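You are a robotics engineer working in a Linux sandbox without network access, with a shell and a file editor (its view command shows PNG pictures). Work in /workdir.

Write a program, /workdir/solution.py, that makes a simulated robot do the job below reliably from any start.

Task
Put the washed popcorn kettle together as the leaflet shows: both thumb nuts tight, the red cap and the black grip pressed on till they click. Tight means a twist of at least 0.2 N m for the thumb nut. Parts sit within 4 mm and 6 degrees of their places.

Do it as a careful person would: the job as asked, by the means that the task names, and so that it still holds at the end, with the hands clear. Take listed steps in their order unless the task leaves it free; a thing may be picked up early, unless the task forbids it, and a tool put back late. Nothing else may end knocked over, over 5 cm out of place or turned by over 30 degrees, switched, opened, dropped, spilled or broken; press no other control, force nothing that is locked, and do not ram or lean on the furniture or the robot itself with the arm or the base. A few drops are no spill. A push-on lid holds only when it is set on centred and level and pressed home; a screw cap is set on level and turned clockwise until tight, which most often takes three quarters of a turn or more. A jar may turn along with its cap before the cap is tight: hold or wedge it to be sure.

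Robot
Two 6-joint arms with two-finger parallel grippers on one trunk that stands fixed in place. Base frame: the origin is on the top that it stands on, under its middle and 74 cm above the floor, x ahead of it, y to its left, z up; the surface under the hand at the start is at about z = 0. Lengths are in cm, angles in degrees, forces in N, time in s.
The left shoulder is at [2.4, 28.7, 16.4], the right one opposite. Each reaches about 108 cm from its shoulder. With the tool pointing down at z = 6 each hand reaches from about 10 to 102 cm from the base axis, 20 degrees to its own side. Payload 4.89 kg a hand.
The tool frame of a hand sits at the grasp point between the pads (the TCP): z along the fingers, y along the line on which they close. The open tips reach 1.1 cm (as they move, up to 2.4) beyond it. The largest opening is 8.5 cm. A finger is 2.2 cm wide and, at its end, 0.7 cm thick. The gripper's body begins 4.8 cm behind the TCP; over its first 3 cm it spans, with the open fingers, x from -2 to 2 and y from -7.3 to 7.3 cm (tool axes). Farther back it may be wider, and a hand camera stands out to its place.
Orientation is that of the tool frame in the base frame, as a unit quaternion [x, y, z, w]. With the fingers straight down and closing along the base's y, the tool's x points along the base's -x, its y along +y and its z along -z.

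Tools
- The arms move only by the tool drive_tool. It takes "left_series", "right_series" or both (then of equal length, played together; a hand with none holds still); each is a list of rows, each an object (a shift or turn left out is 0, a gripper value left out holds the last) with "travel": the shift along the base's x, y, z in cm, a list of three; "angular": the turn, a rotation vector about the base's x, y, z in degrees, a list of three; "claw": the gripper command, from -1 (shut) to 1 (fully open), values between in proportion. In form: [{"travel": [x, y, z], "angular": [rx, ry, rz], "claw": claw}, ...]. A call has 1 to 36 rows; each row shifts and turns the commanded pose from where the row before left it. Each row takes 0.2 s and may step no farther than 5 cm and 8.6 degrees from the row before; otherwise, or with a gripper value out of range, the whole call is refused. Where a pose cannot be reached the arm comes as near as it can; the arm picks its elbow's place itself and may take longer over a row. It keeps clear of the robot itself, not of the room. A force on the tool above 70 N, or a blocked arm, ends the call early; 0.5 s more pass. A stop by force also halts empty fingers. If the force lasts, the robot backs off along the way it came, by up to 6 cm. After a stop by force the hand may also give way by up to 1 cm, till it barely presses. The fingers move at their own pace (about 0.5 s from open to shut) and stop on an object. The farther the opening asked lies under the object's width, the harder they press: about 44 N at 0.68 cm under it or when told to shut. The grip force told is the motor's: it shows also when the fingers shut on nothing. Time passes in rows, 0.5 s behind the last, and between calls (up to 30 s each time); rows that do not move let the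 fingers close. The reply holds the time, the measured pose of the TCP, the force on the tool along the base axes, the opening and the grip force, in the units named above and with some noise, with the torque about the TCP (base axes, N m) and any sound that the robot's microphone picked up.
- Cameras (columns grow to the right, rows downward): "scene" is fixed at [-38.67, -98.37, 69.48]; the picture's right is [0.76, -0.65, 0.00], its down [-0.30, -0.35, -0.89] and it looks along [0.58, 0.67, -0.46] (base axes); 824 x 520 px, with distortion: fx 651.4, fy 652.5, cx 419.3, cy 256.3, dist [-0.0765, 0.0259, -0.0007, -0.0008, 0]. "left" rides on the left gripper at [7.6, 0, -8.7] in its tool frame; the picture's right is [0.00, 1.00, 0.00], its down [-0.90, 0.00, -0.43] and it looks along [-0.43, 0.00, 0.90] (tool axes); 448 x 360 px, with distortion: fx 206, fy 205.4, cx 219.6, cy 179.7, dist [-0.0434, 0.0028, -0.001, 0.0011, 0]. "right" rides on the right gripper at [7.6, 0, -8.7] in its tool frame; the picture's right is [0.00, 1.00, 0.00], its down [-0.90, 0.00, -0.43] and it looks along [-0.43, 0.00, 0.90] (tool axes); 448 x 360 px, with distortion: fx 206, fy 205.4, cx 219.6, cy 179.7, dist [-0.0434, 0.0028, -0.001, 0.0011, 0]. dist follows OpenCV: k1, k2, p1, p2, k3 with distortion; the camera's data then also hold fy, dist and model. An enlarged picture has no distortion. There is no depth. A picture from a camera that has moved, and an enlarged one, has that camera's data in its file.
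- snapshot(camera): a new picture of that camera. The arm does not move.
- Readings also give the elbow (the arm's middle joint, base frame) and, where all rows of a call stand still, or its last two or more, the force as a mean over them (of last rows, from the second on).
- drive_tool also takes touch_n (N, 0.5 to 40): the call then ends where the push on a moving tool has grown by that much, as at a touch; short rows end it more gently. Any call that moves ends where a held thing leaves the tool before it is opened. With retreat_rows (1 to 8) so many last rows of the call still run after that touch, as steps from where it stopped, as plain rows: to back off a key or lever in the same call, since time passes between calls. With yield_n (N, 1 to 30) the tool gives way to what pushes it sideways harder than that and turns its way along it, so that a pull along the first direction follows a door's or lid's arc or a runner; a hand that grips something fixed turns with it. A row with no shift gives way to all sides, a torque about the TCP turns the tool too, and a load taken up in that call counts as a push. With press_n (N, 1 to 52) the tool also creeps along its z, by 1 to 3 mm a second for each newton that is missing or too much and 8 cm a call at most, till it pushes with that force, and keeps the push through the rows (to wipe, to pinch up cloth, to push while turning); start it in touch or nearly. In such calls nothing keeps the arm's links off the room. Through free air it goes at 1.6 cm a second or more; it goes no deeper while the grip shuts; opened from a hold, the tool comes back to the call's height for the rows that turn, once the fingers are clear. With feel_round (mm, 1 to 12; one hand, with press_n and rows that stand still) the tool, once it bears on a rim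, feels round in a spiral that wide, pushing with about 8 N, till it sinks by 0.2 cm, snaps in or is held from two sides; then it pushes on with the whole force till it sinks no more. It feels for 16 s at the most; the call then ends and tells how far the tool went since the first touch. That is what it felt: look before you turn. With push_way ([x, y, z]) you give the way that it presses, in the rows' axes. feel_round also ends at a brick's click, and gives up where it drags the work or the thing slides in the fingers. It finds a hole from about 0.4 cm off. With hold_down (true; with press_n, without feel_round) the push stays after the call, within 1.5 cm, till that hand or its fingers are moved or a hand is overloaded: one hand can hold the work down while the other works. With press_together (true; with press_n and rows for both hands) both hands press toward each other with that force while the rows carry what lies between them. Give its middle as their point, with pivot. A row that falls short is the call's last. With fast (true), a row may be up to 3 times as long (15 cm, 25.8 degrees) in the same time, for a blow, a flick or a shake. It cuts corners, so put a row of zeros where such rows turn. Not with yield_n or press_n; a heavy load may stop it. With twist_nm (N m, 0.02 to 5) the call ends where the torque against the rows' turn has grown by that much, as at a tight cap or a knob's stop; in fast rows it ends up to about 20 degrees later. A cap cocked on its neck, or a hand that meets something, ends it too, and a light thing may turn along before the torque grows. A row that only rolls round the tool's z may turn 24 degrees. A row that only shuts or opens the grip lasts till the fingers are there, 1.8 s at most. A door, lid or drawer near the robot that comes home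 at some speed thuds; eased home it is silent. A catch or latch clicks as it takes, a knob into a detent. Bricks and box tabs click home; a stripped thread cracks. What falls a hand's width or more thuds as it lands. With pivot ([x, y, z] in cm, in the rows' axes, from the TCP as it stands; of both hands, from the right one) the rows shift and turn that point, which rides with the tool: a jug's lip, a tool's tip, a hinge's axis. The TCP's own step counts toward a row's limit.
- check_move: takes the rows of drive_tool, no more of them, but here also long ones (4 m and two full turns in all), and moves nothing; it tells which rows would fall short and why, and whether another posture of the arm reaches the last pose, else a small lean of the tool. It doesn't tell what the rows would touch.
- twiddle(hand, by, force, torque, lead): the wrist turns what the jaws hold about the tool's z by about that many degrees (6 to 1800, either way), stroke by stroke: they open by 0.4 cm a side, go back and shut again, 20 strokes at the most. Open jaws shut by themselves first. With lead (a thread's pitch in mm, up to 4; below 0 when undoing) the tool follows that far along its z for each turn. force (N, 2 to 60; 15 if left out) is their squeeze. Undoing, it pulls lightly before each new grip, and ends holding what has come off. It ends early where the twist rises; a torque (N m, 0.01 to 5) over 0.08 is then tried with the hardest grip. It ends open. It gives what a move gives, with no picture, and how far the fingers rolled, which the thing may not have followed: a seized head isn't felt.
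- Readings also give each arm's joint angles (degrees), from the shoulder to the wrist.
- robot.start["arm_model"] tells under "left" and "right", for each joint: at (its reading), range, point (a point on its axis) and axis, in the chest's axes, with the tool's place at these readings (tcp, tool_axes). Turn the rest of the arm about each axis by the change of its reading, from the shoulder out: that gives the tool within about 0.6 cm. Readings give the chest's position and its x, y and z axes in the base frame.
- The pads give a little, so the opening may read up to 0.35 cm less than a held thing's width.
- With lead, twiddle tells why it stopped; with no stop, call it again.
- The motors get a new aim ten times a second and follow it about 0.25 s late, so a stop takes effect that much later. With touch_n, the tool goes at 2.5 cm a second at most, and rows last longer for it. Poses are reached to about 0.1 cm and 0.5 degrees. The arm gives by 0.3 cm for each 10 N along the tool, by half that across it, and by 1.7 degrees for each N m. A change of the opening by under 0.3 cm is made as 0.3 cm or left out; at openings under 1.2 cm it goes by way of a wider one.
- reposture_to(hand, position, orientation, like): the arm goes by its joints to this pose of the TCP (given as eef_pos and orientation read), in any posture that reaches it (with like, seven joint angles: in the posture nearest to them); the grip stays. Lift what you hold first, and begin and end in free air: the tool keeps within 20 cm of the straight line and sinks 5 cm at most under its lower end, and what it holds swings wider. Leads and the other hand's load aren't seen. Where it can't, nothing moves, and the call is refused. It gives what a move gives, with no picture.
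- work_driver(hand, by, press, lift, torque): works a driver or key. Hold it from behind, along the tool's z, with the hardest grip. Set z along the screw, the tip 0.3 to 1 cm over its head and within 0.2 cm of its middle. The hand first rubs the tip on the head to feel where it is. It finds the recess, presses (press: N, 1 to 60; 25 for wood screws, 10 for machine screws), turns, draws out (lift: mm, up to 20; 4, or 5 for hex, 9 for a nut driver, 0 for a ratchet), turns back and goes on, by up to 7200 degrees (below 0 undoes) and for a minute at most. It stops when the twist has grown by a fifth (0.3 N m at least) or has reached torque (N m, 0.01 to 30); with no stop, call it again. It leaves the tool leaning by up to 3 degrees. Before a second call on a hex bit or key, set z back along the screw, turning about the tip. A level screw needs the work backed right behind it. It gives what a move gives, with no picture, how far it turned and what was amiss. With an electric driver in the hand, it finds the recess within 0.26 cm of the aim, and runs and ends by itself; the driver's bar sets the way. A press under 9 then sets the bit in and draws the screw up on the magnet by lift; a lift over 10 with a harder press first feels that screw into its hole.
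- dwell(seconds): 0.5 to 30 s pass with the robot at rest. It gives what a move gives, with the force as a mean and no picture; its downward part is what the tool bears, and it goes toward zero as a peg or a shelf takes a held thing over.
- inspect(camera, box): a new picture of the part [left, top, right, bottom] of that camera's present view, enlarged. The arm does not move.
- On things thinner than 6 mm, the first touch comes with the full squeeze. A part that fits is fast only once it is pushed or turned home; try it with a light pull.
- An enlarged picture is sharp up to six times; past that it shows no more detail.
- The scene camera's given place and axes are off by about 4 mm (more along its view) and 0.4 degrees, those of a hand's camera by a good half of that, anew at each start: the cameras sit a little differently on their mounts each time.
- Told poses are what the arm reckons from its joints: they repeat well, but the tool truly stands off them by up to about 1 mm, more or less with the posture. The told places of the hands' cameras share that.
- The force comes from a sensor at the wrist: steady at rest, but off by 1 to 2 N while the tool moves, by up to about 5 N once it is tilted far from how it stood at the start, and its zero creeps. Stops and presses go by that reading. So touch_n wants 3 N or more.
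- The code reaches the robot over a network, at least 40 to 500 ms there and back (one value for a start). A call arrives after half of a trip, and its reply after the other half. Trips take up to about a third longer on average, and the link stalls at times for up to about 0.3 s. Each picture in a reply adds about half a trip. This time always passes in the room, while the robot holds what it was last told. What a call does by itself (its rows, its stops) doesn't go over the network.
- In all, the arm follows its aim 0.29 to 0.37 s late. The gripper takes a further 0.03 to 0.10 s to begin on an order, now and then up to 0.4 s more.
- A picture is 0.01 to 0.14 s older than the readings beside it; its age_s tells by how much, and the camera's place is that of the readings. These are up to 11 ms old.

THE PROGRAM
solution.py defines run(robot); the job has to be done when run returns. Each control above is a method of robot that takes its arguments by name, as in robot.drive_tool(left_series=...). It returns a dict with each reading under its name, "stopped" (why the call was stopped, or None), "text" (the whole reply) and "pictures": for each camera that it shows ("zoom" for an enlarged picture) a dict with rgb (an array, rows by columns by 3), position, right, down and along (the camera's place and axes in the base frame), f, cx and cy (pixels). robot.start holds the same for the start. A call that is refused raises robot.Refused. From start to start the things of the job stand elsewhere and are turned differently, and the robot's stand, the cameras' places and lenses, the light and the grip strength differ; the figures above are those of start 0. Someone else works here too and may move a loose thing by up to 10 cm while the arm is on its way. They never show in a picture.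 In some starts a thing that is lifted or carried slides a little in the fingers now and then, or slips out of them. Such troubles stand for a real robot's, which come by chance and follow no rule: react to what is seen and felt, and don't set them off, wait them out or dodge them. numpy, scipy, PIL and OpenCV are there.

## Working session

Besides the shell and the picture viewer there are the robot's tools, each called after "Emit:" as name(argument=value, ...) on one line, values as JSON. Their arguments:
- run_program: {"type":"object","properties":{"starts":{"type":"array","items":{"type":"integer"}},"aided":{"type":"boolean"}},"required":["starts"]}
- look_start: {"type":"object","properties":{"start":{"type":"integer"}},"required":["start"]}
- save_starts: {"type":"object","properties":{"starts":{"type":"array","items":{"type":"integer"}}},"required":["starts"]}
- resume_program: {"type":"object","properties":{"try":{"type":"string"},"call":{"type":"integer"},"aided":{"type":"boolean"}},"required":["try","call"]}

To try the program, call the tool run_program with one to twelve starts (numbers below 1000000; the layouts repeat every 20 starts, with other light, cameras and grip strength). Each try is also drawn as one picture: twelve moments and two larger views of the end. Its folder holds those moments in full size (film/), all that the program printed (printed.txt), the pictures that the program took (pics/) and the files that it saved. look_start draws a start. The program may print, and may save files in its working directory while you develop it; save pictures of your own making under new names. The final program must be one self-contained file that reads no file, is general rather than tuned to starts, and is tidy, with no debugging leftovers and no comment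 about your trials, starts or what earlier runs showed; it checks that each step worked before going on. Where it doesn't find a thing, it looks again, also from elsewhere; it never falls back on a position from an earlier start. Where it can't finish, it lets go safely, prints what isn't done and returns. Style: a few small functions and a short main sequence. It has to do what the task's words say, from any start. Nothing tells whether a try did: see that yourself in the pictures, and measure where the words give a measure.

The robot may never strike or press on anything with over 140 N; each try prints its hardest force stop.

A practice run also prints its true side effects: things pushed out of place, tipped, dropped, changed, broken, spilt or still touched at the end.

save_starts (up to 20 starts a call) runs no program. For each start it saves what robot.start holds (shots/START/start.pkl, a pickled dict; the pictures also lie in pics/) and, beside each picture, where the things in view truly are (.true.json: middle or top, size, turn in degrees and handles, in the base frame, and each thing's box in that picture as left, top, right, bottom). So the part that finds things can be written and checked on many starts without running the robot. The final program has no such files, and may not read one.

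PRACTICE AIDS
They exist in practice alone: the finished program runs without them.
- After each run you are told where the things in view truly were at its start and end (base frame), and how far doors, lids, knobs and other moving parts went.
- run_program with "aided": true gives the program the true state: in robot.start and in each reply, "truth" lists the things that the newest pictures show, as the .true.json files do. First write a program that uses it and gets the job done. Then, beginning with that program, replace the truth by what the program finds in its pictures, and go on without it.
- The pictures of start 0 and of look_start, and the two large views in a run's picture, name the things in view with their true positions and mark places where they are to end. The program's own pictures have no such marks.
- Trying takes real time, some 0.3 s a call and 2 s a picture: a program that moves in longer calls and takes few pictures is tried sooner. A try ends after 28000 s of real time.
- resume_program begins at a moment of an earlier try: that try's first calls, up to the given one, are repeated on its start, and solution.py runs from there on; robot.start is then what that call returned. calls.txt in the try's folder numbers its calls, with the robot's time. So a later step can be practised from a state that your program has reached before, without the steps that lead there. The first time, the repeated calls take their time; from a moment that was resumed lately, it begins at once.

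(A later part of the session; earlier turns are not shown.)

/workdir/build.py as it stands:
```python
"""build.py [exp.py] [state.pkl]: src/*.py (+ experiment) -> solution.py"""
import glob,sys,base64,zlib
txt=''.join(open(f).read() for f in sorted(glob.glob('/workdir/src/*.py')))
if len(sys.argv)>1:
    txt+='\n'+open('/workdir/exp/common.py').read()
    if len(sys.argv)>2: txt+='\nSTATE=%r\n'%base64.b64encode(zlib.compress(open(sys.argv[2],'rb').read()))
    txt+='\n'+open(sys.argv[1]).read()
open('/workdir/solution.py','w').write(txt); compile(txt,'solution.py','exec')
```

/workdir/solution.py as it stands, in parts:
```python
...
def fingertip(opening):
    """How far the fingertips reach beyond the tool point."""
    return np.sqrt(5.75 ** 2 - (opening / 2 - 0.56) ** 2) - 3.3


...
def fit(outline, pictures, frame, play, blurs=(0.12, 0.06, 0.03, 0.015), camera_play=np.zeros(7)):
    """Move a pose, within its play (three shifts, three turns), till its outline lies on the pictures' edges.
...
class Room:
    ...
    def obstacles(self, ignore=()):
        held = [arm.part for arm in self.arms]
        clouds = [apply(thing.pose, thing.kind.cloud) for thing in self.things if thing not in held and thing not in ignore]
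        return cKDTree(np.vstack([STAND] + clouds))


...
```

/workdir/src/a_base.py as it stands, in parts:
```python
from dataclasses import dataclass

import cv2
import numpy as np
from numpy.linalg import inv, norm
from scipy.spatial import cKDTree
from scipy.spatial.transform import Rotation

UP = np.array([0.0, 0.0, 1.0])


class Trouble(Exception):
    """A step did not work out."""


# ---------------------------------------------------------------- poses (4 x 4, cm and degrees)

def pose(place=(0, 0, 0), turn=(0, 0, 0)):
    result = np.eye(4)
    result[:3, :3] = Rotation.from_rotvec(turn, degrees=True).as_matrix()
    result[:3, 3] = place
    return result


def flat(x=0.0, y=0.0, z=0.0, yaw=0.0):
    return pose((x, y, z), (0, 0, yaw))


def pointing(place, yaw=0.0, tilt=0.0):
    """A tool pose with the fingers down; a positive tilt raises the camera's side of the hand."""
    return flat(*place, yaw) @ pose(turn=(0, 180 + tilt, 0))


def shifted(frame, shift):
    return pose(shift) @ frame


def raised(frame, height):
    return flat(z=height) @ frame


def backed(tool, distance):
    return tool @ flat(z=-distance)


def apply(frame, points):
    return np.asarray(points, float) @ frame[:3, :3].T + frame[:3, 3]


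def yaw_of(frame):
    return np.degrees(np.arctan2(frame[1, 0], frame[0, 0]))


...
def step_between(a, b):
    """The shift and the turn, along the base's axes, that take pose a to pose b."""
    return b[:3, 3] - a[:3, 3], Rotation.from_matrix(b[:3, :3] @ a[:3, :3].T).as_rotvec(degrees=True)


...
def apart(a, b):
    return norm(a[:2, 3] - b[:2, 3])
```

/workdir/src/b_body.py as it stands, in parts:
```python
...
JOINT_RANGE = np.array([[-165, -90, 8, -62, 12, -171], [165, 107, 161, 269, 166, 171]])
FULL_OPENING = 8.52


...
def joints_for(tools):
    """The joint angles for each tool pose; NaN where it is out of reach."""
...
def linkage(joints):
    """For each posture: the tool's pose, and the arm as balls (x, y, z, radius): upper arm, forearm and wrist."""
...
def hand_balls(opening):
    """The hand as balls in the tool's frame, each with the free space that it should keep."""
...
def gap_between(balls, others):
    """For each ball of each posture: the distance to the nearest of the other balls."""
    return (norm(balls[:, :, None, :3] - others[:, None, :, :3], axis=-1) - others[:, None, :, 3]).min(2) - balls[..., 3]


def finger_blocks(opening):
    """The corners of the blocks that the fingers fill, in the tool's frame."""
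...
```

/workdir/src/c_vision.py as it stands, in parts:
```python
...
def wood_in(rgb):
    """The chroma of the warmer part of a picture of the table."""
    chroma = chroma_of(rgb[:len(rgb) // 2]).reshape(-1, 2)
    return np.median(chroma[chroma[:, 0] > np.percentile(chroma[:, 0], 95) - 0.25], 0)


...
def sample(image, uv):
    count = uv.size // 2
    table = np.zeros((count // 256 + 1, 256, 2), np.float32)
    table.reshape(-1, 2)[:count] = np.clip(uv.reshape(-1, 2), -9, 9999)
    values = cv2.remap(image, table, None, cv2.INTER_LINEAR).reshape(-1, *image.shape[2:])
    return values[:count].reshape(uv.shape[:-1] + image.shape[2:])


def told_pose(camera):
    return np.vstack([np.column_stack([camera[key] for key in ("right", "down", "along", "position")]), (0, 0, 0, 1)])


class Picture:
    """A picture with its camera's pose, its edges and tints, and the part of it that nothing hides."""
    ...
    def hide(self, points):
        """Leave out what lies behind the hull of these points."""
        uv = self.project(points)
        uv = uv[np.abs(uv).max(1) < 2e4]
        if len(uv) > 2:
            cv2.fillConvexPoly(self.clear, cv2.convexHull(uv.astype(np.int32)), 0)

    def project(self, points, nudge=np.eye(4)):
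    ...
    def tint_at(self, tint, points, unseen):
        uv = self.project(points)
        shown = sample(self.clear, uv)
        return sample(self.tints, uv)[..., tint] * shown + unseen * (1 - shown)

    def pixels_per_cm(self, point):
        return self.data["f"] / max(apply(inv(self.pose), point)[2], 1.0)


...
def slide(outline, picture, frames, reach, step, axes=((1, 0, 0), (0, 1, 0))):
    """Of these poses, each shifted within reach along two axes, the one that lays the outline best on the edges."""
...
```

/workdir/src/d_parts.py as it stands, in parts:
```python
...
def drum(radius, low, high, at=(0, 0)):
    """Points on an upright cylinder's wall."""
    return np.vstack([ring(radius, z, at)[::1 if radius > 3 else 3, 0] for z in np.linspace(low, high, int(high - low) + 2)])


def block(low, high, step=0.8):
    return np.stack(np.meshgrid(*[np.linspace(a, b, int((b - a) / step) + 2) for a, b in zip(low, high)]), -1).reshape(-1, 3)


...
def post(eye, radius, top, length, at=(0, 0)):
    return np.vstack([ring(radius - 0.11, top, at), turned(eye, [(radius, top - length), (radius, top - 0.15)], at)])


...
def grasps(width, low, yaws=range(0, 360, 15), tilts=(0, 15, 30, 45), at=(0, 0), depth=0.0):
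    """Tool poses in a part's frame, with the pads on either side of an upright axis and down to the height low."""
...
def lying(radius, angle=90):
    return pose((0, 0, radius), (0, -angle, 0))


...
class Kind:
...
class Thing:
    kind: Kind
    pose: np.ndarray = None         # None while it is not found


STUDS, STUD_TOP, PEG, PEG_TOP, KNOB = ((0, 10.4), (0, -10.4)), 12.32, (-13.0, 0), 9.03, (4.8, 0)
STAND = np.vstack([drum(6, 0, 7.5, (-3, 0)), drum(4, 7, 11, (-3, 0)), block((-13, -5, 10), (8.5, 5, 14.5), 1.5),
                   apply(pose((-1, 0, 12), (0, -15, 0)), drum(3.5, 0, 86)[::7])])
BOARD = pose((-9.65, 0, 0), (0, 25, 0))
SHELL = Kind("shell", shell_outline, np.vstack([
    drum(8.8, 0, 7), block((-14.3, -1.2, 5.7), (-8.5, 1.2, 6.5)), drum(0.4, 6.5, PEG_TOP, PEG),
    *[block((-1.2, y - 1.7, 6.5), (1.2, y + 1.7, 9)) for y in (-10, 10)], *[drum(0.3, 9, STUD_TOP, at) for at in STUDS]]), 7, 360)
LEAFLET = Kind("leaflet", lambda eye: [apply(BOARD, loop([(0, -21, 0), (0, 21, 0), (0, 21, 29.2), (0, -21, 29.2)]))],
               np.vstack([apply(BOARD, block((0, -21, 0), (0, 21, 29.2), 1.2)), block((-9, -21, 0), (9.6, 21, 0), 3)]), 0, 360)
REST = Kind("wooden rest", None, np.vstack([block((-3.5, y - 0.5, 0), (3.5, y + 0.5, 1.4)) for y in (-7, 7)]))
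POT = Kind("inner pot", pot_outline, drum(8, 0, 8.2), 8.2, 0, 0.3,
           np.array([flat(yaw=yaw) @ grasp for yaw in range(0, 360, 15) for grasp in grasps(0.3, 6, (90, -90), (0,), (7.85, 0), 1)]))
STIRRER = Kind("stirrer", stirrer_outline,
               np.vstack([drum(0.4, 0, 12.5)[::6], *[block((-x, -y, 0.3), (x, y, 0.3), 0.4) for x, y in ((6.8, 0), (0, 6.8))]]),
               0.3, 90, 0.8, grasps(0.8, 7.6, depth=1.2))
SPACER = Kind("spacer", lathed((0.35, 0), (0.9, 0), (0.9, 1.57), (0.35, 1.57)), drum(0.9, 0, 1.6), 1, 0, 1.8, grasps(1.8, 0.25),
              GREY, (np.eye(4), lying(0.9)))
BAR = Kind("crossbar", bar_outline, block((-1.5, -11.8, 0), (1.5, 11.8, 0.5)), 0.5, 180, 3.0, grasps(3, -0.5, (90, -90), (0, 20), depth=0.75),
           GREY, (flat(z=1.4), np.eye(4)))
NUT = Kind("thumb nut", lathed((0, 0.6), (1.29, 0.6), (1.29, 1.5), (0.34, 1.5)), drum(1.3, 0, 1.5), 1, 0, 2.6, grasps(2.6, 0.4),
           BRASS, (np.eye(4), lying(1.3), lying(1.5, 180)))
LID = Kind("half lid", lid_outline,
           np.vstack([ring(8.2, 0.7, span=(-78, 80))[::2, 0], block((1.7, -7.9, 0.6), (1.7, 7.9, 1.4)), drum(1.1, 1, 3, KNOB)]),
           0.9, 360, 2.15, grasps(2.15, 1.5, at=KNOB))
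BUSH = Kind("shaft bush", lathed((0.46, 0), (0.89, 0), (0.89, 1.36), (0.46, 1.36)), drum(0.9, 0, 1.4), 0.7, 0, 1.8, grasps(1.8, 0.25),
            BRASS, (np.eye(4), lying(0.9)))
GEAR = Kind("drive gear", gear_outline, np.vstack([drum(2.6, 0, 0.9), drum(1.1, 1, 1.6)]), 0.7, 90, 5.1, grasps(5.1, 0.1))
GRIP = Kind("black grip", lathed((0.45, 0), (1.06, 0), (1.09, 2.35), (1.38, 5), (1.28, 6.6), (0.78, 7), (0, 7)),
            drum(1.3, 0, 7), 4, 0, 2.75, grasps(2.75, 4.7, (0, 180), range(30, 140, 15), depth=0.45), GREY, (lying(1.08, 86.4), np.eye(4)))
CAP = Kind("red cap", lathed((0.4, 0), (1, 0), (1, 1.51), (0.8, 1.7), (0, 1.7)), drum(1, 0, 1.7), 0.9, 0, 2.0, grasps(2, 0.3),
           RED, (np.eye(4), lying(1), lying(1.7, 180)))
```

```bash
cd /workdir && python3 - <<'E'
import re
p='src/d_parts.py'; s=open(p).read()
s=s.replace('''    pose: np.ndarray = None         # None while it is not found
''','''    pose: np.ndarray = None         # None while it is not found
    home: np.ndarray = None         # where it last lay on the table
''')
s=s.replace('''               np.vstack([apply(BOARD, block((0, -21, 0), (0, 21, 29.2), 1.2)), block((-9, -21, 0), (9.6, 21, 0), 3)]), 0, 360)
''','''               apply(BOARD, block((0, -21, 0), (0, 21, 29.2), 1.2)), 0, 360)
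''')
s=s.replace('''POT = Kind("inner pot"''','''STUD = Kind("stud", lambda eye: [post(eye, 0.3, STUD_TOP, 1.1)], drum(0.3, 11.2, STUD_TOP))
HANDLE_PEG = Kind("peg", lambda eye: [post(eye, 0.4, PEG_TOP, 1.8)], drum(0.4, 7.2, PEG_TOP))
SHAFT = Kind("shaft", shaft_outline, drum(0.4, 11.5, 12.6), period=90)
POT = Kind("inner pot"''')
s=s.replace('GREY, (lying(1.08, 86.4), np.eye(4)))','GREY, (lying(1.08, 86.4),))')
s=s.replace('GREY, (flat(z=1.4), np.eye(4)))','GREY, (flat(z=1.4),))')
open(p,'w').write(s)
E
cat > src/e_finding.py <<'E'


# ---------------------------------------------------------------- finding things in a picture

TABLE = ((-6, -76), (76, 66))       # the part of the top that is searched


def middle_of(kind, frame):
    points = apply(frame, kind.cloud)
    return (points.min(0) + points.max(0)) / 2


def centred(kind, rest):
    return shifted(rest, -middle_of(kind, rest) * (1, 1, 0))


def turns_freely(kind, frame):
    """Whether a turn about the vertical leaves the thing as it is."""
    return not kind.period and abs(frame[2, 2]) > 0.99


def grid(area, step):
    return np.stack(np.meshgrid(*[np.arange(*span, step) for span in np.transpose(area)], 0, indexing="ij"), -1)[:, :, 0]


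def stencil(shape, whole, step):
    """A filter that gives the mean within a level shape, less the mean on the free table just round it."""
    size, band = int(np.abs(whole).max() / step) + 7, 1.4 / step
    within = np.zeros((2 * size + 1, 2 * size + 1), np.float32)
    shrink = 1 - np.minimum(0.3 / np.maximum(norm(shape, axis=1, keepdims=True), 0.1), 1)
    for share in (1, 0.8, 0.6, 0.4):
        within[tuple(np.round(shape * shrink * share / step + size).astype(int).T)] = 1
    hulls = [cv2.convexHull(np.round(points[:, ::-1] / step + size).astype(np.int32)) for points in (shape, whole)]
    near, away = [cv2.distanceTransform(cv2.fillConvexPoly(np.ones(within.shape, np.uint8), hull, 0), cv2.DIST_L2, 5) for hull in hulls]
    around = (away > 0.4 * band) & (near <= band)
    return within / within.sum() - around / around.sum(dtype=np.float32)


def guesses(kind, picture):
    """Spots on the table (level poses) where the picture has the kind's tint in its shape, best first."""
    rest = centred(kind, kind.rests[0])
    points, level = apply(rest, kind.cloud), apply(rest, (0, 0, kind.level))[2]
    size = norm(points[:, :2], axis=1).max()
    step = np.clip(size / 25, 0.25, 0.7)
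    places = grid(TABLE, step)
    tinted = picture.tint_at(kind.tint, places + level * UP, 0.4)
    yaws = np.arange(0, 1 if turns_freely(kind, rest) else kind.period or 360, np.clip(np.degrees(2.5 * step / size), 5, 20))
    shapes = [apply(flat(yaw=yaw), points)[:, :2] for yaw in yaws]
    scores = np.array([cv2.filter2D(tinted, -1, stencil(shape[np.abs(points[:, 2] - level) < 2.2], shape, step)) for shape in shapes])
    yaws, scores = yaws[scores.argmax(0)], scores.max(0)
    while scores.max() > 0.5:
        spot = np.unravel_index(scores.argmax(), scores.shape)
        yield flat(*places[spot], yaws[spot])
        scores[norm(places - places[spot], axis=2) < size + 0.5] = 0


def refine(kind, picture, frame, reach, turn):
    """Fit a resting thing's pose within this reach and turn; also tells what share of its outline is seen."""
    middle = middle_of(kind, frame)
    size = norm(apply(frame, kind.cloud)[:, :2] - middle[:2], axis=1).max()
    step = max(1.5 / picture.pixels_per_cm(middle), reach / 14)
    turns = np.arange(0, 1e-6 if turns_freely(kind, frame) else turn, min(np.degrees(2 * step / size), 10))
    starts = [flat(*middle, yaw) @ pose(-middle) @ frame for yaw in np.unique([turns, -turns])]
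    rough = slide(kind.outline, picture, starts, reach, step)
    frame, found = fit(kind.outline, [picture], rough, (0.3, 0.3, 0, 0, 0, 6), np.geomspace(step, 0.015, 3))
    return frame, found * min(2 * sample(picture.clear, picture.project(apply(frame, kind.cloud))).mean(), 1)


def table_edge(picture):
    """How far the table's wood reaches to the left."""
    places = grid(((15, 35), (45, 80)), 0.5)
    return places[0, np.cumsum(picture.tint_at(WOOD, places, 0).mean(0) - 0.35).argmax(), 1]
E
cat > src/f_arm.py <<'E'


# ---------------------------------------------------------------- free space

class Space:
    """The free space of an arm at some opening, with a load (points in the tool's frame) and its partner at some pose."""

    def __init__(self, arm, opening, partner_tool, ignore=(), load=()):
        self.arm, room, partner = arm, arm.room, arm.partner
        things = [thing for thing in room.things if thing.pose is not None and thing is not arm.part and thing not in ignore]
        self.obstacles = cKDTree(np.vstack([STAND] + [apply(thing.pose, thing.kind.cloud) for thing in things]))
        self.partner = np.concatenate(partner.balls(partner.joints([partner_tool]), hand_balls(FULL_OPENING)), 1)
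        self.hand = np.vstack([hand_balls(opening), *[(*point, 0.1, 3.5) for point in load]])

    def gaps(self, joints):
        """For each posture the free space round each ball of the arm, and how much of it each ball should have."""
        upper, fore, wrist, hand = self.arm.balls(joints, self.hand)
        balls = np.concatenate([upper[:, 6:], fore, wrist, hand], 1)
        x, y, z, radius = balls.transpose(2, 0, 1)
        nearest = self.obstacles.query(balls[..., :3], distance_upper_bound=10)[0]
        free = np.min([nearest, z + 0.4, self.arm.room.wall - y, np.maximum(TABLE[1][0] - x, z - 25)], 0) - radius
        free = np.minimum(free, gap_between(balls, self.partner) - 2)
        outer, own = wrist.shape[1] + len(self.hand), len(self.hand)
        free[:, -outer:] = np.minimum(free[:, -outer:], gap_between(balls[:, -outer:], upper) - 1.5)
        free[:, -own:] = np.minimum(free[:, -own:], gap_between(hand, fore))
        return free, np.concatenate([np.full(free.shape[1] - own, 2.5), self.hand[:, 4]])


def strain(arm, stages, opening, ignore=()):
    """For each of a set of tool poses, given at several stages: a cost of crowding and awkwardness; inf if it won't do."""
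    joints = np.array([arm.joints(tools) for tools in stages])
    space, cost = Space(arm, opening, arm.partner.park, ignore), np.full(joints.shape[1], np.inf)
    fine = np.isfinite(joints).all((0, 2))
    crowding = np.max([1 - np.divide(*space.gaps(stage[fine])).min(1) for stage in joints], 0).clip(0)
    off_middle = np.abs(joints[0, fine] - JOINT_RANGE.mean(0)) / np.ptp(JOINT_RANGE, axis=0) * 2
    cost[fine] = np.where(crowding < 0.85, crowding, np.inf) + 0.1 * (off_middle ** 4).sum(1) + 0.001 * np.abs(joints[0, fine, 0])
    return cost + lean(stages[0])


def lean(tools):
    return 0.4 * np.arccos(np.clip(-tools[:, 2, 2], -1, 1)) ** 2


def leg(a, b):
    """Postures on the straight line from a to b, close enough together to be checked."""
    return np.linspace(a, b, int(np.abs((b - a) / JOINT_STEP).max()) + 2)


def ways(arm, goal):
    """Ways to the goal as lists of tool poses, shortest first; only near their ends may they be as tight as those are."""
    cloud = arm.part.kind.cloud if arm.part else ()
    space = Space(arm, arm.opening, arm.partner.tool, load=apply(arm.hold, cloud[::len(cloud) // 50 + 1]) if arm.part else ())
    ends = np.array([arm.aim, goal])
    stops = arm.joints([*ends, arm.park, *[lift(end, by) for end in ends for lift in (raised, backed) for by in (4, 8, 14, 22)]])
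    if np.isnan(stops[:2]).any():
        return
    at_ends, need = space.gaps(stops[:2])

    def is_free(joints):
        tools = arm.tools(joints)
        away = norm(tools[:, None, :3, 3] - ends[:, :3, 3], axis=2, keepdims=True)
        allowed = np.minimum((at_ends - 0.2 + 0.15 * away).min(1), np.maximum(need, 2))
        return (space.gaps(joints)[0] >= allowed).all(1) & (tools[:, 2, 3] > ends[:, 2, 3].min() - 4)

    stops, random = stops[np.isfinite(stops).all(1)], np.random.default_rng(0)
    mixes = np.einsum("ijk,ijl->ik", random.choice(stops, (400, 2)), random.dirichlet((0.5, 0.5), 400)[..., None])
    stops = np.vstack([stops, np.clip(mixes + random.normal(0, 9 * JOINT_STEP, (400, 6)), *(JOINT_RANGE + [[5], [-5]]))])
    stops = np.vstack([stops[:2], stops[2:][is_free(stops[2:])]])
    lengths, checked = norm((stops[:, None] - stops) / JOINT_STEP, axis=2) + 5, set()
    while len(checked) < 500:
        total, before = dijkstra(lengths, indices=1, return_predecessors=True)
        if np.isinf(total[0]):
            return
        legs = [(0, before[0])]
        while legs[-1][1] != 1:
            legs.append((legs[-1][1], before[legs[-1][1]]))
        for i, j in sorted(set(legs) - checked):
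            checked.add((i, j))
            if not is_free(leg(stops[i], stops[j])).all():
                lengths[i, j] = lengths[j, i] = np.inf
                break
        else:
            yield [*arm.tools(np.vstack([leg(stops[i], stops[j])[::-2][::-1] for i, j in legs])[:-1]), goal]
            lengths[tuple(np.transpose(legs)[::-1])] += 100


# ---------------------------------------------------------------- an arm

PARKS = {"right": pointing((38, -62, 46)), "left": pointing((42, 36, 46), -20)}


class Arm:
    """One arm with its readings, its load and its camera."""

    def __init__(self, room, side):
        self.room, self.side, self.park = room, side, PARKS[side]
        self.mirror = np.diag([1, -1 if side == "left" else 1, 1, 1])
        self.bias = np.eye(4)       # correction of the arm's told poses
        self.mount = np.eye(4)      # correction of its camera's place in the hand
        self.wood = None            # the table's chroma to this camera
        self.part = None            # the thing in the hand
        self.hold = None            # its pose in the tool's frame
        self.seen = None            # the same, as the camera alone would have it
        self.read(room.robot.start)
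        self.aim, self.lens = self.tool, room.robot.start["pictures"][side]
        self.lens_mount = inv(self.tool) @ told_pose(self.lens)

    @property
    def partner(self):
        return next(arm for arm in self.room.arms if arm is not self)

    @property
    def parked(self):
        return norm(step_between(self.tool, self.park)[0]) < 2

    def joints(self, tools):
        return joints_for(self.mirror @ np.array(tools) @ self.mirror)

    def tools(self, joints):
        return self.mirror @ linkage(joints)[0] @ self.mirror

    def balls(self, joints, hand):
        """Upper arm, forearm, wrist and hand as balls in the base frame."""
        tools, links = linkage(joints)
        tools = self.mirror @ tools @ self.mirror
        places = hand[:, :3] @ tools[:, :3, :3].transpose(0, 2, 1) + tools[:, None, :3, 3]
        return [link @ self.mirror for link in links] + [np.insert(places, 3, hand[:, 3], axis=2)]

    def read(self, reply):
        place, turn = reply[f"{self.side}_eef_pos"], Rotation.from_quat(reply[f"{self.side}_orientation"])
        self.tool, self.opening = self.bias @ pose(place, turn.as_rotvec(degrees=True)), reply[f"{self.side}_width"]
        self.room.heard += reply.get("heard") or ""
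        return reply["stopped"]

    def series(self, steps):
        return {f"{self.side}_series": [{"travel": list(map(float, shift)), "angular": list(map(float, turn))} for shift, turn in steps]}

    def drive(self, steps, **options):
        """Play rows, each a shift and a turn; tells why they were stopped, if they were."""
        return self.read(self.room.robot.drive_tool(**self.series(steps), **options))

    def move(self, *stops, pace=4.5, **options):
        """Go in straight lines through these tool poses, at so many cm a row; tells whether it got there."""
        steps = []
        for a, b in zip((self.aim,) + stops, stops):
            shift, turn = step_between(a, b)
            count = int(np.ceil(max(norm(shift) / pace, norm(turn) / 8.4, 0.01)))
            steps += [(shift / count, turn / count)] * count
        stopped = any(self.drive(steps[first:first + 36], **options) for first in range(0, len(steps), 36))
        arrived = not stopped and norm(step_between(self.tool, stops[-1])[0]) < 1.5
        self.aim = stops[-1] if arrived else self.tool
        return arrived

    def settle(self, goal):
        """Go to a near pose and take out what the arm is still off by."""
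        self.move(goal, goal, pace=1.5)
        for _ in range(3):
            shift, turn = step_between(self.tool, goal)
            if norm(shift) > 1 or (norm(shift) < 0.05 and norm(turn) < 0.6):
                break
            self.drive([(shift, turn * (0.6 < norm(turn) < 5)), STILL])

    def travel(self, goal, *then):
        """Go to the goal clear of everything, and only if the arm could go on from there through the further poses."""
        if goal is not self.park and not self.partner.parked:
            self.partner.travel(self.partner.park)
        for way in islice(ways(self, goal), 4):
            stops = [self.aim, *way[:-1:len(way) // 30 + 1], goal, *then]
            if "every row is in reach" in self.room.robot.check_move(**self.series(map(step_between, stops, stops[1:])))["text"]:
                if not self.move(*way):
                    raise Trouble(f"the {self.side} arm was stopped on its way")
                return
        raise NoWay(f"the {self.side} arm has no free way")

    def jaws(self, opening):
        claw = float(np.clip(2 * opening / FULL_OPENING - 1, -1, 1))
        self.read(self.room.robot.drive_tool(**{f"{self.side}_series": [{"claw": claw}]}))

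    def in_view(self, points):
        """Where the camera has these points (pixels, without distortion) and how far off."""
        seen = apply(inv(self.tool @ self.lens_mount @ self.mount), points)
        return self.lens["f"] * seen[:, :2] / np.maximum(seen[:, 2:], 1) + (self.lens["cx"], self.lens["cy"]), seen[:, 2]

    def picture(self, around=None):
        """A picture from the hand's camera: the whole view, or enlarged round these points."""
        if around is None:
            data = self.room.robot.snapshot(camera=self.side)["pictures"][self.side]
        else:
            uv, size = self.in_view(around)[0], np.array(self.lens["rgb"].shape[1::-1])
            half = size / 2 * np.clip(1.1 * (np.ptp(uv, axis=0) / size).max(), 1 / 6, 1)
            middle = np.clip((uv.min(0) + uv.max(0)) / 2, half, size - half)
            box = [int(round(edge)) for edge in (*(middle - half), *(middle + half))]
            data = self.room.robot.inspect(camera=self.side, box=box)["pictures"]["zoom"]
        if self.wood is None:
            self.wood = wood_in(data["rgb"])
        picture = Picture(data, self.bias @ told_pose(data) @ self.mount, self.wood)
        for corners in finger_blocks(self.opening):
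            picture.hide(apply(self.tool, corners))
        return picture


class Room:
    """The robot and what it knows of its table."""

    def __init__(self, robot):
        self.robot, self.things, self.heard = robot, [], ""
        self.wall = 57.0            # as near as it can be to the left arm, till it is seen
        self.arms = [Arm(self, side) for side in ("right", "left")]

    def expect(self, *kinds):
        self.things += [Thing(kind) for kind in kinds]
        return self.things[-len(kinds):]
E
python3 - <<'E'
p='/workdir/src/a_base.py'; s=open(p).read()
s=s.replace('from dataclasses import dataclass\n','from dataclasses import dataclass\nfrom itertools import islice\n')
s=s.replace('from scipy.spatial import cKDTree\n','from scipy.sparse.csgraph import dijkstra\nfrom scipy.spatial import cKDTree\n')
s=s.replace('UP = np.array([0.0, 0.0, 1.0])\n','UP = np.array([0.0, 0.0, 1.0])\nSTILL = (np.zeros(3), np.zeros(3))\n')
s=s.replace('''    """A step did not work out."""
''','''    """A step did not work out."""


class NoWay(Trouble):
    """An arm can't get somewhere; it has not moved."""
''')
open(p,'w').write(s)
p='/workdir/src/b_body.py'; s=open(p).read()
s=s.replace('FULL_OPENING = 8.52\n','JOINT_STEP = np.array([1.5, 1.5, 2, 3, 3, 4])       # turns that move the hand by about equal amounts\nFULL_OPENING = 8.52\n')
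open(p,'w').write(s)
E
```

```text
(no output)
```

```bash
cd /workdir && python3 - <<'E'
p='src/e_finding.py'; s=open(p).read()
old=s[s.index('def refine('):s.index('def table_edge')]
new='''def refine(kind, picture, frame, reach):
    """Fit a resting thing's pose within this reach; also tells what share of its outline is seen."""
    middle = middle_of(kind, frame)
    size = norm(apply(frame, kind.cloud)[:, :2] - middle[:2], axis=1).max()
    step = max(1.5 / picture.pixels_per_cm(middle), reach / 14)
    turn = 1e-6 if turns_freely(kind, frame) else 12 if size > 3 else (kind.period or 360) / 2
    turns = np.arange(0, turn, min(np.degrees(2 * step / size), 3 if kind.period else 8))
    starts = [flat(*middle, yaw) @ pose(-middle) @ frame for yaw in np.unique([turns, -turns])]
    rough = slide(kind.outline, picture, starts, reach, step)
    frame, found = fit(kind.outline, [picture], rough, (0.3, 0.3, 0, 0, 0, 6), np.geomspace(min(step, size / 10), 0.015, 3))
    return frame, found * min(2 * sample(picture.clear, picture.project(apply(frame, kind.cloud))).mean(), 1)


'''
open(p,'w').write(s.replace(old,new))
p='src/d_parts.py'; s=open(p).read()
s=s.replace('GREY, (lying(1.08, 86.4),))','GREY,\n            (lying(1.08, 86.4), flat(yaw=180) @ lying(1.08, 86.4)))')
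open(p,'w').write(s)
E
cat > src/g_looking.py <<'E'


# ---------------------------------------------------------------- going to things and looking at them

HOVER = 7.0                         # how far a hand stays back to look before it goes in
OVERVIEWS = [("right", pointing((42, -16, 36), 0, 25)), ("right", pointing((56, -42, 40), 0, 25)),
             ("right", pointing((38, -28, 24), 0, 50)), ("left", pointing((42, 16, 36), 0, 25)),
             ("left", pointing((44, 36, 38), 0, 25)), ("left", pointing((38, 28, 24), 0, 50)),
             ("left", pointing((56, 14, 36), 0, 25)), ("left", pointing((30, 0, 26), 0, 45)),
             ("right", pointing((36, -8, 26), 25, 50)), ("right", pointing((40, -48, 28), 0, 35)),
             ("right", pointing((30, -66, 28), -30, 50)), ("right", pointing((50, -20, 32), 90, 25))]


def choices(room, tools, opening, ignore=(), extra=0, usable=lambda arm, tool: True):
    """Arms with one of these tool poses that they are free to go into and out of; best first, and no two alike."""
    stages = [tools, backed(tools, HOVER / 2), backed(tools, HOVER), raised(tools, 3)]
    costs = np.array([strain(arm, stages, opening, ignore) + extra + 0.1 * arm.parked for arm in room.arms])
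    given = []
    for side, index in zip(*np.unravel_index(np.argsort(costs, None)[:np.isfinite(costs).sum()], costs.shape)):
        arm, tool = room.arms[side], tools[index]
        if all(other is not arm or norm(step_between(tool, that)[1]) > 40 for other, that in given) and usable(arm, tool):
            given.append((arm, tool))
            yield arm, tool


def visits(options, opening):
    """Go to hover before each of these choices that there is a way to."""
    for arm, tool in islice(options, 6):
        with suppress(NoWay):
            if abs(arm.opening - opening) > 0.3:
                arm.jaws(opening)
            arm.travel(backed(tool, HOVER), tool)
            yield arm, tool


def approach(options, opening):
    for visit in visits(options, opening):
        return visit
    raise Trouble("no hand gets to it")


def margin_round(kind, frame, margin):
    return np.vstack([apply(frame, kind.cloud) + shift for shift in margin * np.vstack([np.eye(3), -np.eye(3)])])


def look_closely(arm, thing):
    """Correct a resting thing's pose from an enlarged picture; tells whether it was there."""
    frame, found = refine(thing.kind, arm.picture(margin_round(thing.kind, thing.pose, 1)), thing.pose, 0.8)
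    if found > 0.55:
        thing.pose = frame
    return found > 0.55


def sight(room, thing):
    """Look closely at a thing: from where a hand is if that will do, else from further sides."""
    middle = middle_of(thing.kind, thing.pose)
    for arm in room.arms:
        (uv,), (depth,) = arm.in_view([middle])
        if 8 < depth < 28 and (np.abs(uv - (220, 130)) < (150, 100)).all() and look_closely(arm, thing):
            return True
    top = apply(thing.pose, thing.kind.cloud)[:, 2].max()
    tools = np.array([pointing((*middle[:2], top + 4), yaw, 10) for yaw in range(0, 360, 30)])
    return any(look_closely(arm, thing) for arm, _ in islice(visits(choices(room, tools, 6), 6), 3))


def unclaimed(room, picture):
    """The picture without the things that are known already."""
    for thing in room.things:
        if thing.pose is not None:
            picture.hide(margin_round(thing.kind, thing.pose, 0.2))
    return picture


def spot(arm, picture, thing):
    """Seek a thing in a wide picture, and make sure of it and of how it lies in an enlarged one."""
    kind = thing.kind
    for guess in islice(guesses(kind, unclaimed(arm.room, picture)), 2):
        frames = [guess @ centred(kind, rest) for rest in kind.rests]
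        enlarged = unclaimed(arm.room, arm.picture(margin_round(kind, frames[0], 2)))
        frame, found = max((refine(kind, enlarged, frame, 1.2) for frame in frames), key=lambda result: result[1])
        if found > 0.7:
            thing.pose = thing.home = frame
            return


def find(room, things, views=OVERVIEWS):
    """Look over the table from one view after another till all these things are found."""
    for side, tool in views:
        with suppress(NoWay):
            arm = next(arm for arm in room.arms if arm.side == side)
            arm.jaws(FULL_OPENING)
            arm.travel(tool)
            picture = arm.picture()
            for thing in things:
                if thing.pose is None:
                    spot(arm, picture, thing)
        if all(thing.pose is not None for thing in things):
            return
    raise Trouble("not found: " + ", ".join(thing.kind.name for thing in things if thing.pose is None))


def calibrate(arm, shell):
    """Correct a hand's camera from views all round the empty shell; gives the shell's pose as this arm has it."""
    spots = [drum(6.6, 2, 2)] + [block((-1.5,) * 3, (1.5,) * 3, 9) + at for at in ((*STUDS[0], 11.5), (*STUDS[1], 11.5), (*PEG, 8))]
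    pictures = []
    for yaw in (0, 90, -90, 180):
        with suppress(NoWay):
            arm.travel(pointing((*shell.pose[:2, 3], 17), yaw))
            pictures += [arm.picture(apply(shell.pose, points)) for points in spots]
    if len(pictures) < 3 * len(spots):
        raise Trouble(f"the {arm.side} arm can't go round the shell")
    before = pictures[0].pose
    frame, found = fit(shell_outline, pictures, shell.pose, (0.5, 0.5, 0.05, 0, 0, 1), (0.25, 0.12, 0.06, 0.03, 0.015),
                       camera_play=(0.3, 0.3, 0.3, 0.4, 0.4, 0.4, 0.5))
    if found < 0.6:
        raise Trouble("the shell is not where it was seen")
    arm.mount = arm.mount @ inv(before) @ pictures[0].pose
    return frame


def survey(room, shell, bar):
    """Find the wall and all things, and bring both hands' cameras to agree on the shell."""
    right, left = room.arms
    for arm in room.arms:
        arm.move(raised(arm.aim, max(42 - arm.aim[2, 3], 0)))
    for arm in room.arms:
        arm.travel(arm.park)
    room.wall = table_edge(left.picture()) + 4.5
    find(room, room.things)
    room.things.append(Thing(REST, flat(*bar.pose[:2, 3], 0, yaw_of(bar.pose))))
    by_left = calibrate(left, shell)
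    shell.pose = calibrate(right, shell)
    left.bias = shell.pose @ inv(by_left)
    left.tool, left.aim = left.bias @ left.tool, left.bias @ left.aim
E
cat > src/h_hands.py <<'E'


# ---------------------------------------------------------------- taking, carrying and setting down

FREE = (0.3, 0.3, 0.3, 3, 3, 3)     # the play of a held thing's pose
HOPS = sorted((np.array([0.12 * (i + j / 2), 0.104 * j, 0]) for i in range(-2, 3) for j in range(-2, 3)), key=norm)[:19]


@dataclass
class Seat:
    """Where a thing is to rest, with the heights above that at which it meets something that it must slip over or into."""
    place: np.ndarray
    entries: tuple = ()
    guide: np.ndarray = None        # the pose of what it meets first, if that may stand off the place
    rest: np.ndarray = None         # how it is to lie there, if not upright

    @property
    def rise(self):
        return max(self.entries, default=1) + 4

    def places(self, kind):
        places = np.array([self.place @ flat(yaw=yaw) for yaw in np.arange(0, 360, kind.period or 15)])
        return places if self.rest is None else places @ self.rest


def on_table(thing):
    return thing.pose[2, 3] < 2


def holds(arm, kind):
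    return max(kind.width - 0.5, kind.width / 2) < arm.opening < kind.width + 0.35


def open_for(kind):
    return min(kind.width + 2.2, FULL_OPENING)


def placings(arm, thing, hold, seat):
    """The poses at its seat that an arm, so holding a thing, is free to give it; best first."""
    places = seat.places(thing.kind)
    tools = places @ inv(hold)
    cost = strain(arm, [tools, raised(tools, seat.rise), backed(tools, HOVER)], thing.kind.width + 1, [thing])
    return places[np.argsort(cost)[:np.isfinite(cost).sum()]]


def grasp_options(room, thing, seat):
    """Arms and tool poses that take a thing where it lies and can bring it to the seat."""
    kind = thing.kind
    return list(islice(choices(room, thing.pose @ kind.grasps, open_for(kind), [thing], lean(seat.places(kind)[0] @ kind.grasps),
                               lambda arm, tool: len(placings(arm, thing, inv(tool) @ thing.pose, seat))), 5))


def close_on(arm, thing, tool):
    """Go in, shut the fingers on a thing and see how it lies in them; tells whether they have it."""
    if not arm.move(tool, touch_n=8):
        return False
    arm.settle(tool)
    arm.jaws(0)
    outline, pictures = thing.kind.outline, [arm.picture(margin_round(thing.kind, thing.pose, 0.4))]
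    frame, found = fit(outline, pictures, thing.pose, (0.2, 0.2, 0, 0, 0, 3))
    if found > 0.4 and holds(arm, thing.kind):
        arm.part, arm.hold, arm.seen = thing, inv(arm.tool) @ frame, inv(arm.tool) @ fit(outline, pictures, frame, FREE)[0]
    return arm.part is thing


def take(thing, options):
    """Pick a thing up by the first of these options that there is a way to."""
    arm, planned = approach(options, open_for(thing.kind))
    if not look_closely(arm, thing):
        thing.pose = None
        raise Trouble("it is not where it was seen")
    tool = min(thing.pose @ thing.kind.grasps, key=lambda other: norm(step_between(planned, other)))
    arm.move(backed(tool, HOVER))
    if not close_on(arm, thing, tool):
        arm.jaws(open_for(thing.kind))
        arm.move(backed(arm.aim, HOVER), pace=1.5)
        raise Trouble("the fingers did not get it")
    if not arm.move(raised(arm.aim, 3 if on_table(thing) else 17 - thing.pose[2, 3]), pace=1.5):
        raise Trouble("it could not be lifted")
    return arm


def has_slid(arm):
    """Look whether the held thing has moved in the fingers, and if so note how it lies in them now."""
    kind, before = arm.part.kind, arm.tool @ arm.seen
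    picture = arm.picture(margin_round(kind, before, 0.4))
    now, found = fit(kind.outline, [picture], before, FREE)
    if found < 0.6:
        picture = arm.picture(margin_round(kind, before, 3))
        starts = [arm.tool @ pose((0, 0, 1.5), (0, angle, 0)) @ flat(z=-1.5) @ arm.seen for angle in range(-20, 21, 4)]
        now, found = fit(kind.outline, [picture], slide(kind.outline, picture, starts, 3, 0.12, arm.tool[:3, ::2].T), FREE)
    if found < 0.6 or not holds(arm, kind):
        raise Trouble("it has slid too far in the fingers")
    moved = norm(picture.project(apply(now, kind.cloud)) - picture.project(apply(before, kind.cloud)), axis=1)
    if np.median(moved) < 0.06 * picture.pixels_per_cm(middle_of(kind, now)):
        return False
    arm.hold, arm.seen = inv(arm.tool) @ now @ inv(arm.seen) @ arm.hold, inv(arm.tool) @ now
    return True


def sink(arm, height):
    """Go straight down to a height, pushing lightly for as long as that helps; tells how far above it the tool stays."""
    for touch in (4, 6, 6, 6, 6):
        before = arm.tool[2, 3]
        if arm.move(raised(arm.aim, height - arm.aim[2, 3]), pace=0.25, touch_n=touch) or before - arm.tool[2, 3] < 0.03:
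            break
    return arm.tool[2, 3] - height


def thread(arm, tool, entry):
    """Get past an entry above this tool pose, hopping sideways where it is held up; gives the hop that did it."""
    held_up = not arm.move(raised(tool, entry + 0.5), touch_n=5)
    for hop in HOPS:
        if not holds(arm, arm.part.kind):
            break
        if held_up:
            arm.move(raised(arm.aim, 0.5))
        arm.settle(raised(shifted(tool, hop), arm.aim[2, 3] - tool[2, 3]))
        held_up = sink(arm, tool[2, 3] + max(entry - 0.7, 0.25)) > 0.12
        if not held_up:
            return hop
    return None


def lower(arm, place, seat):
    """Lower the held thing through its entries till it bears on its seat; tells whether it got there."""
    tool = place @ inv(arm.hold)
    aside = np.zeros(3) if seat.guide is None else (seat.guide - place)[:3, 3] * (1, 1, 0)
    for entry in seat.entries:
        hop = thread(arm, shifted(tool, aside), entry)
        if hop is None:
            return False
        tool, aside = shifted(tool, hop), np.zeros(3)
    return 0.2 < sink(arm, tool[2, 3] - 0.6) < 1.2 and holds(arm, arm.part.kind)


def release(arm, place):
    thing, arm.part = arm.part, None
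    thing.pose = place
    if on_table(thing):
        thing.home = place
    arm.jaws(thing.kind.width + 1)
    arm.move(backed(arm.aim, HOVER), pace=1.5)


def hover(arm, seat):
    """Bring the held thing over its seat; gives the pose that it is to have there."""
    for place in placings(arm, arm.part, arm.hold, seat)[:4]:
        with suppress(NoWay):
            arm.travel(raised(place, seat.rise) @ inv(arm.hold), place @ inv(arm.hold))
            return place
    raise Trouble("there is no way to its seat")


def set_down(arm, seat):
    """Put the held thing on its seat and let go."""
    for _ in range(5):
        place = hover(arm, seat)
        level = arm.aim[2, 3]
        if not has_slid(arm):
            if lower(arm, place, seat):
                return release(arm, place if seat.rest is not None else seat.place)
            arm.move(raised(arm.aim, level - arm.aim[2, 3]), pace=1.5)
    raise Trouble("it does not go onto its seat")


def put_back(arm):
    """Set what a hand still holds down where it came from; if it has dropped out, it counts as lost."""
    thing = arm.part
    for _ in range(2):
        with suppress(Trouble):
            if holds(arm, thing.kind):
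                arm.travel(raised(thing.home, 5) @ inv(arm.hold))
                sink(arm, arm.aim[2, 3] - 6.5)
                return release(arm, thing.home)
    if holds(arm, thing.kind):
        raise Trouble(f"the {thing.kind.name} can't be put back")
    arm.part = thing.pose = None


def open_spot(room, thing):
    """A seat on the open table from which a thing is easier to take, or nearer to standing upright."""
    kind, spots = thing.kind, grid(((24, -52), (50, 40)), 2).reshape(-1, 3)
    others = np.vstack([apply(other.pose, other.kind.cloud) for other in room.things if other is not thing])
    merit = np.minimum(cKDTree(others[:, :2]).query(spots[:, :2])[0], 14) - 0.05 * norm(spots - thing.pose[:3, 3], axis=1)
    return Seat(flat(*spots[merit.argmax()]), rest=centred(kind, kind.rests[int(thing.pose[2, 2] < -0.5)]))
E
cat > src/i_steps.py <<'E'


# ---------------------------------------------------------------- the steps

def mark_on(room, thing, kind=None, at=(0, 0)):
    """The pose on the table's level of a thing, or of a feature of it, from a close look."""
    mark = Thing(kind or thing.kind, thing.pose @ flat(*at))
    if not sight(room, mark):
        raise Trouble(f"the {mark.kind.name} is not to be seen")
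    return flat(*mark.pose[:2, 3], 0, yaw_of(mark.pose))


def between(left, right):
    """The level pose midway between two marks, with its y toward the first."""
    across = left[:2, 3] - right[:2, 3]
    return flat(*(left + right)[:2, 3] / 2, 0, np.degrees(np.arctan2(-across[0], across[1])))


def confirm(room, thing):
    """See that a thing sits where it was set."""
    place = thing.pose
    if not sight(room, thing):
        thing.pose = None
        raise Trouble("it is not on its seat")
    if apart(thing.pose, place) > 0.35 or (thing.kind.period > 90 and abs(yaw_of(inv(place) @ thing.pose)) > 4):
        raise Trouble("it sits askew")


def recover(room, thing):
    """Empty the hands, and find the thing again if it is lost, looking first where it lay."""
    for arm in room.arms:
        if arm.part:
            put_back(arm)
    if thing.pose is None:
        find(room, [thing], sorted(OVERVIEWS[:6], key=lambda view: apart(view[1], thing.home)) + OVERVIEWS[6:])


def fit_on(room, thing, find_seat):
    """Bring a thing to its seat, by way of the open table if it lies badly, and try again after a trouble."""
    room.heard = ""
    for attempt in range(9):
        try:
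            seat = find_seat() if on_table(thing) else Seat(thing.home)
            options = grasp_options(room, thing, seat)
            if not options:
                seat = open_spot(room, thing)
                options = grasp_options(room, thing, seat)
            first = attempt // 2 % max(len(options), 1)
            set_down(take(thing, options[first:] + options[:first]), seat)
            if not on_table(thing):
                return confirm(room, thing)
        except Trouble as trouble:
            print(f"{thing.kind.name}: {trouble}")
            recover(room, thing)
    raise Trouble(f"the {thing.kind.name} could not be fitted")


def screw_down(room, nut):
    """Turn a nut that sits on its stud's thread till the twist has risen; tells whether it is down and tight."""
    tools = nut.pose @ grasps(NUT.width, 0.4, tilts=(0,))
    arm, tool = approach(choices(room, tools, open_for(NUT), [nut]), open_for(NUT))
    stop = ""
    if arm.move(tool, touch_n=8):
        arm.settle(tool)
        stops = (arm.read(room.robot.twiddle(hand=arm.side, by=1800, force=15, torque=0.3, lead=1)) for _ in range(5))
        stop = next(filter(None, stops), "")
        nut.pose = raised(nut.pose, max(arm.tool[2, 3] - tool[2, 3], NUT_HOME - nut.pose[2, 3]))
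    arm.aim = arm.tool
    arm.jaws(open_for(NUT))
    arm.move(backed(arm.aim, HOVER), pace=1.5)
    return "torque asked for" in stop and nut.pose[2, 3] < NUT_HOME + 0.25


def press_home(room, thing):
    """Press on a thing's top with shut fingertips, harder and harder; tells whether it has clicked."""
    top = apply(thing.pose, thing.kind.cloud)[:, 2].max() + fingertip(0)
    tools = np.array([pointing((*thing.pose[:2, 3], top), yaw) for yaw in range(0, 360, 30)])
    arm, tool = approach(choices(room, tools, 0, [thing]), 0)
    arm.settle(raised(tool, 1.5))
    if sink(arm, top - 1) > 0.2:
        for force in (12, 20, 28, 36, 44, 52):
            if "snap" not in room.heard:
                arm.drive([STILL] * 8, press_n=force)
    arm.aim = arm.tool
    arm.move(raised(arm.aim, HOVER), pace=0.7)
    return "snap" in room.heard


def fasten(room, thing, action):
    if not any(action(room, thing) for _ in range(3)):
        raise Trouble(f"the {thing.kind.name} could not be fastened")


def steps_for(room):
    """The shell, the crossbar, and the leaflet's steps: each a part, how to find its seat, and how to fasten it."""
    shell, _, pot, bar, *lids, stirrer, grip, gear = room.expect(SHELL, LEAFLET, POT, BAR, LID, LID, STIRRER, GRIP, GEAR)
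    nuts, (cap, bush), spacers = room.expect(NUT, NUT), room.expect(CAP, BUSH), room.expect(SPACER, SPACER)

    def stud(at):
        return mark_on(room, shell, STUD, at)

    def shaft():
        return mark_on(room, stirrer, SHAFT)

    def lid_seat(yaw):
        return Seat(between(*[mark_on(room, nut) for nut in nuts]) @ flat(z=9.7, yaw=yaw), (0.9,))

    return shell, bar, [
        (pot, lambda: Seat(raised(mark_on(room, shell), 2.2), (6.8, 4.8)), None),
        (stirrer, lambda: Seat(raised(mark_on(room, pot), 2.5), (7.9, 2.3)), None),
        *[(spacer, lambda at=at: Seat(raised(stud(at), 9.0), (3.3,)), None) for spacer, at in zip(spacers, STUDS)],
        (bar, lambda: Seat(raised(between(*map(stud, STUDS)), 10.6), (4.5, 1.72), guide=shaft()), None),
        *[(nut, lambda at=at: Seat(raised(stud(at), NUT_HOME + 0.58), (0.64,)), screw_down) for nut, at in zip(nuts, STUDS)],
        *[(lid, lambda yaw=yaw: lid_seat(yaw), None) for lid, yaw in zip(lids, (0, 180))],
        (bush, lambda: Seat(raised(shaft(), 11.1), (4.0,)), None),
        (gear, lambda: Seat(raised(shaft(), 12.5), (2.6,)), None),
        (grip, lambda: Seat(raised(mark_on(room, shell, HANDLE_PEG, PEG), 6.7), (2.3,)), press_home),
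        (cap, lambda: Seat(raised(shaft(), 14.25), (0.85,)), press_home)]


def stand_clear(room):
    """Set down what is still held, and take both hands away."""
    for arm in sorted(room.arms, key=lambda arm: arm.parked):
        with suppress(Trouble, room.robot.Refused):
            if arm.part:
                put_back(arm)
            arm.travel(arm.park)


def run(robot):
    room = Room(robot)
    shell, bar, steps = steps_for(room)
    try:
        survey(room, shell, bar)
        while steps:
            thing, find_seat, action = steps[0]
            fit_on(room, thing, find_seat)
            if action:
                fasten(room, thing, action)
            steps.pop(0)
        print("The kettle is put together.")
    except (Trouble, robot.Refused) as trouble:
        print(f"Stopped: {trouble}. Not done: {', '.join(step[0].kind.name for step in steps)}.")
    stand_clear(room)
E
git -C /workdir status >/dev/null 2>&1; rm src/g_hands.py
sed -i 's/^from dataclasses import dataclass/from contextlib import suppress\nfrom dataclasses import dataclass/' src/a_base.py
sed -i 's/^STUDS, STUD_TOP, PEG, PEG_TOP, KNOB = \(.*\)$/STUDS, STUD_TOP, PEG, PEG_TOP, KNOB = \1\nNUT_HOME = 11.1                     # the height of the crossbar'"'"'s top/' src/d_parts.py
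python3 build.py && wc -l solution.py && python3 -c "exec(open('solution.py').read())"
```

```text
1254 solution.py
```

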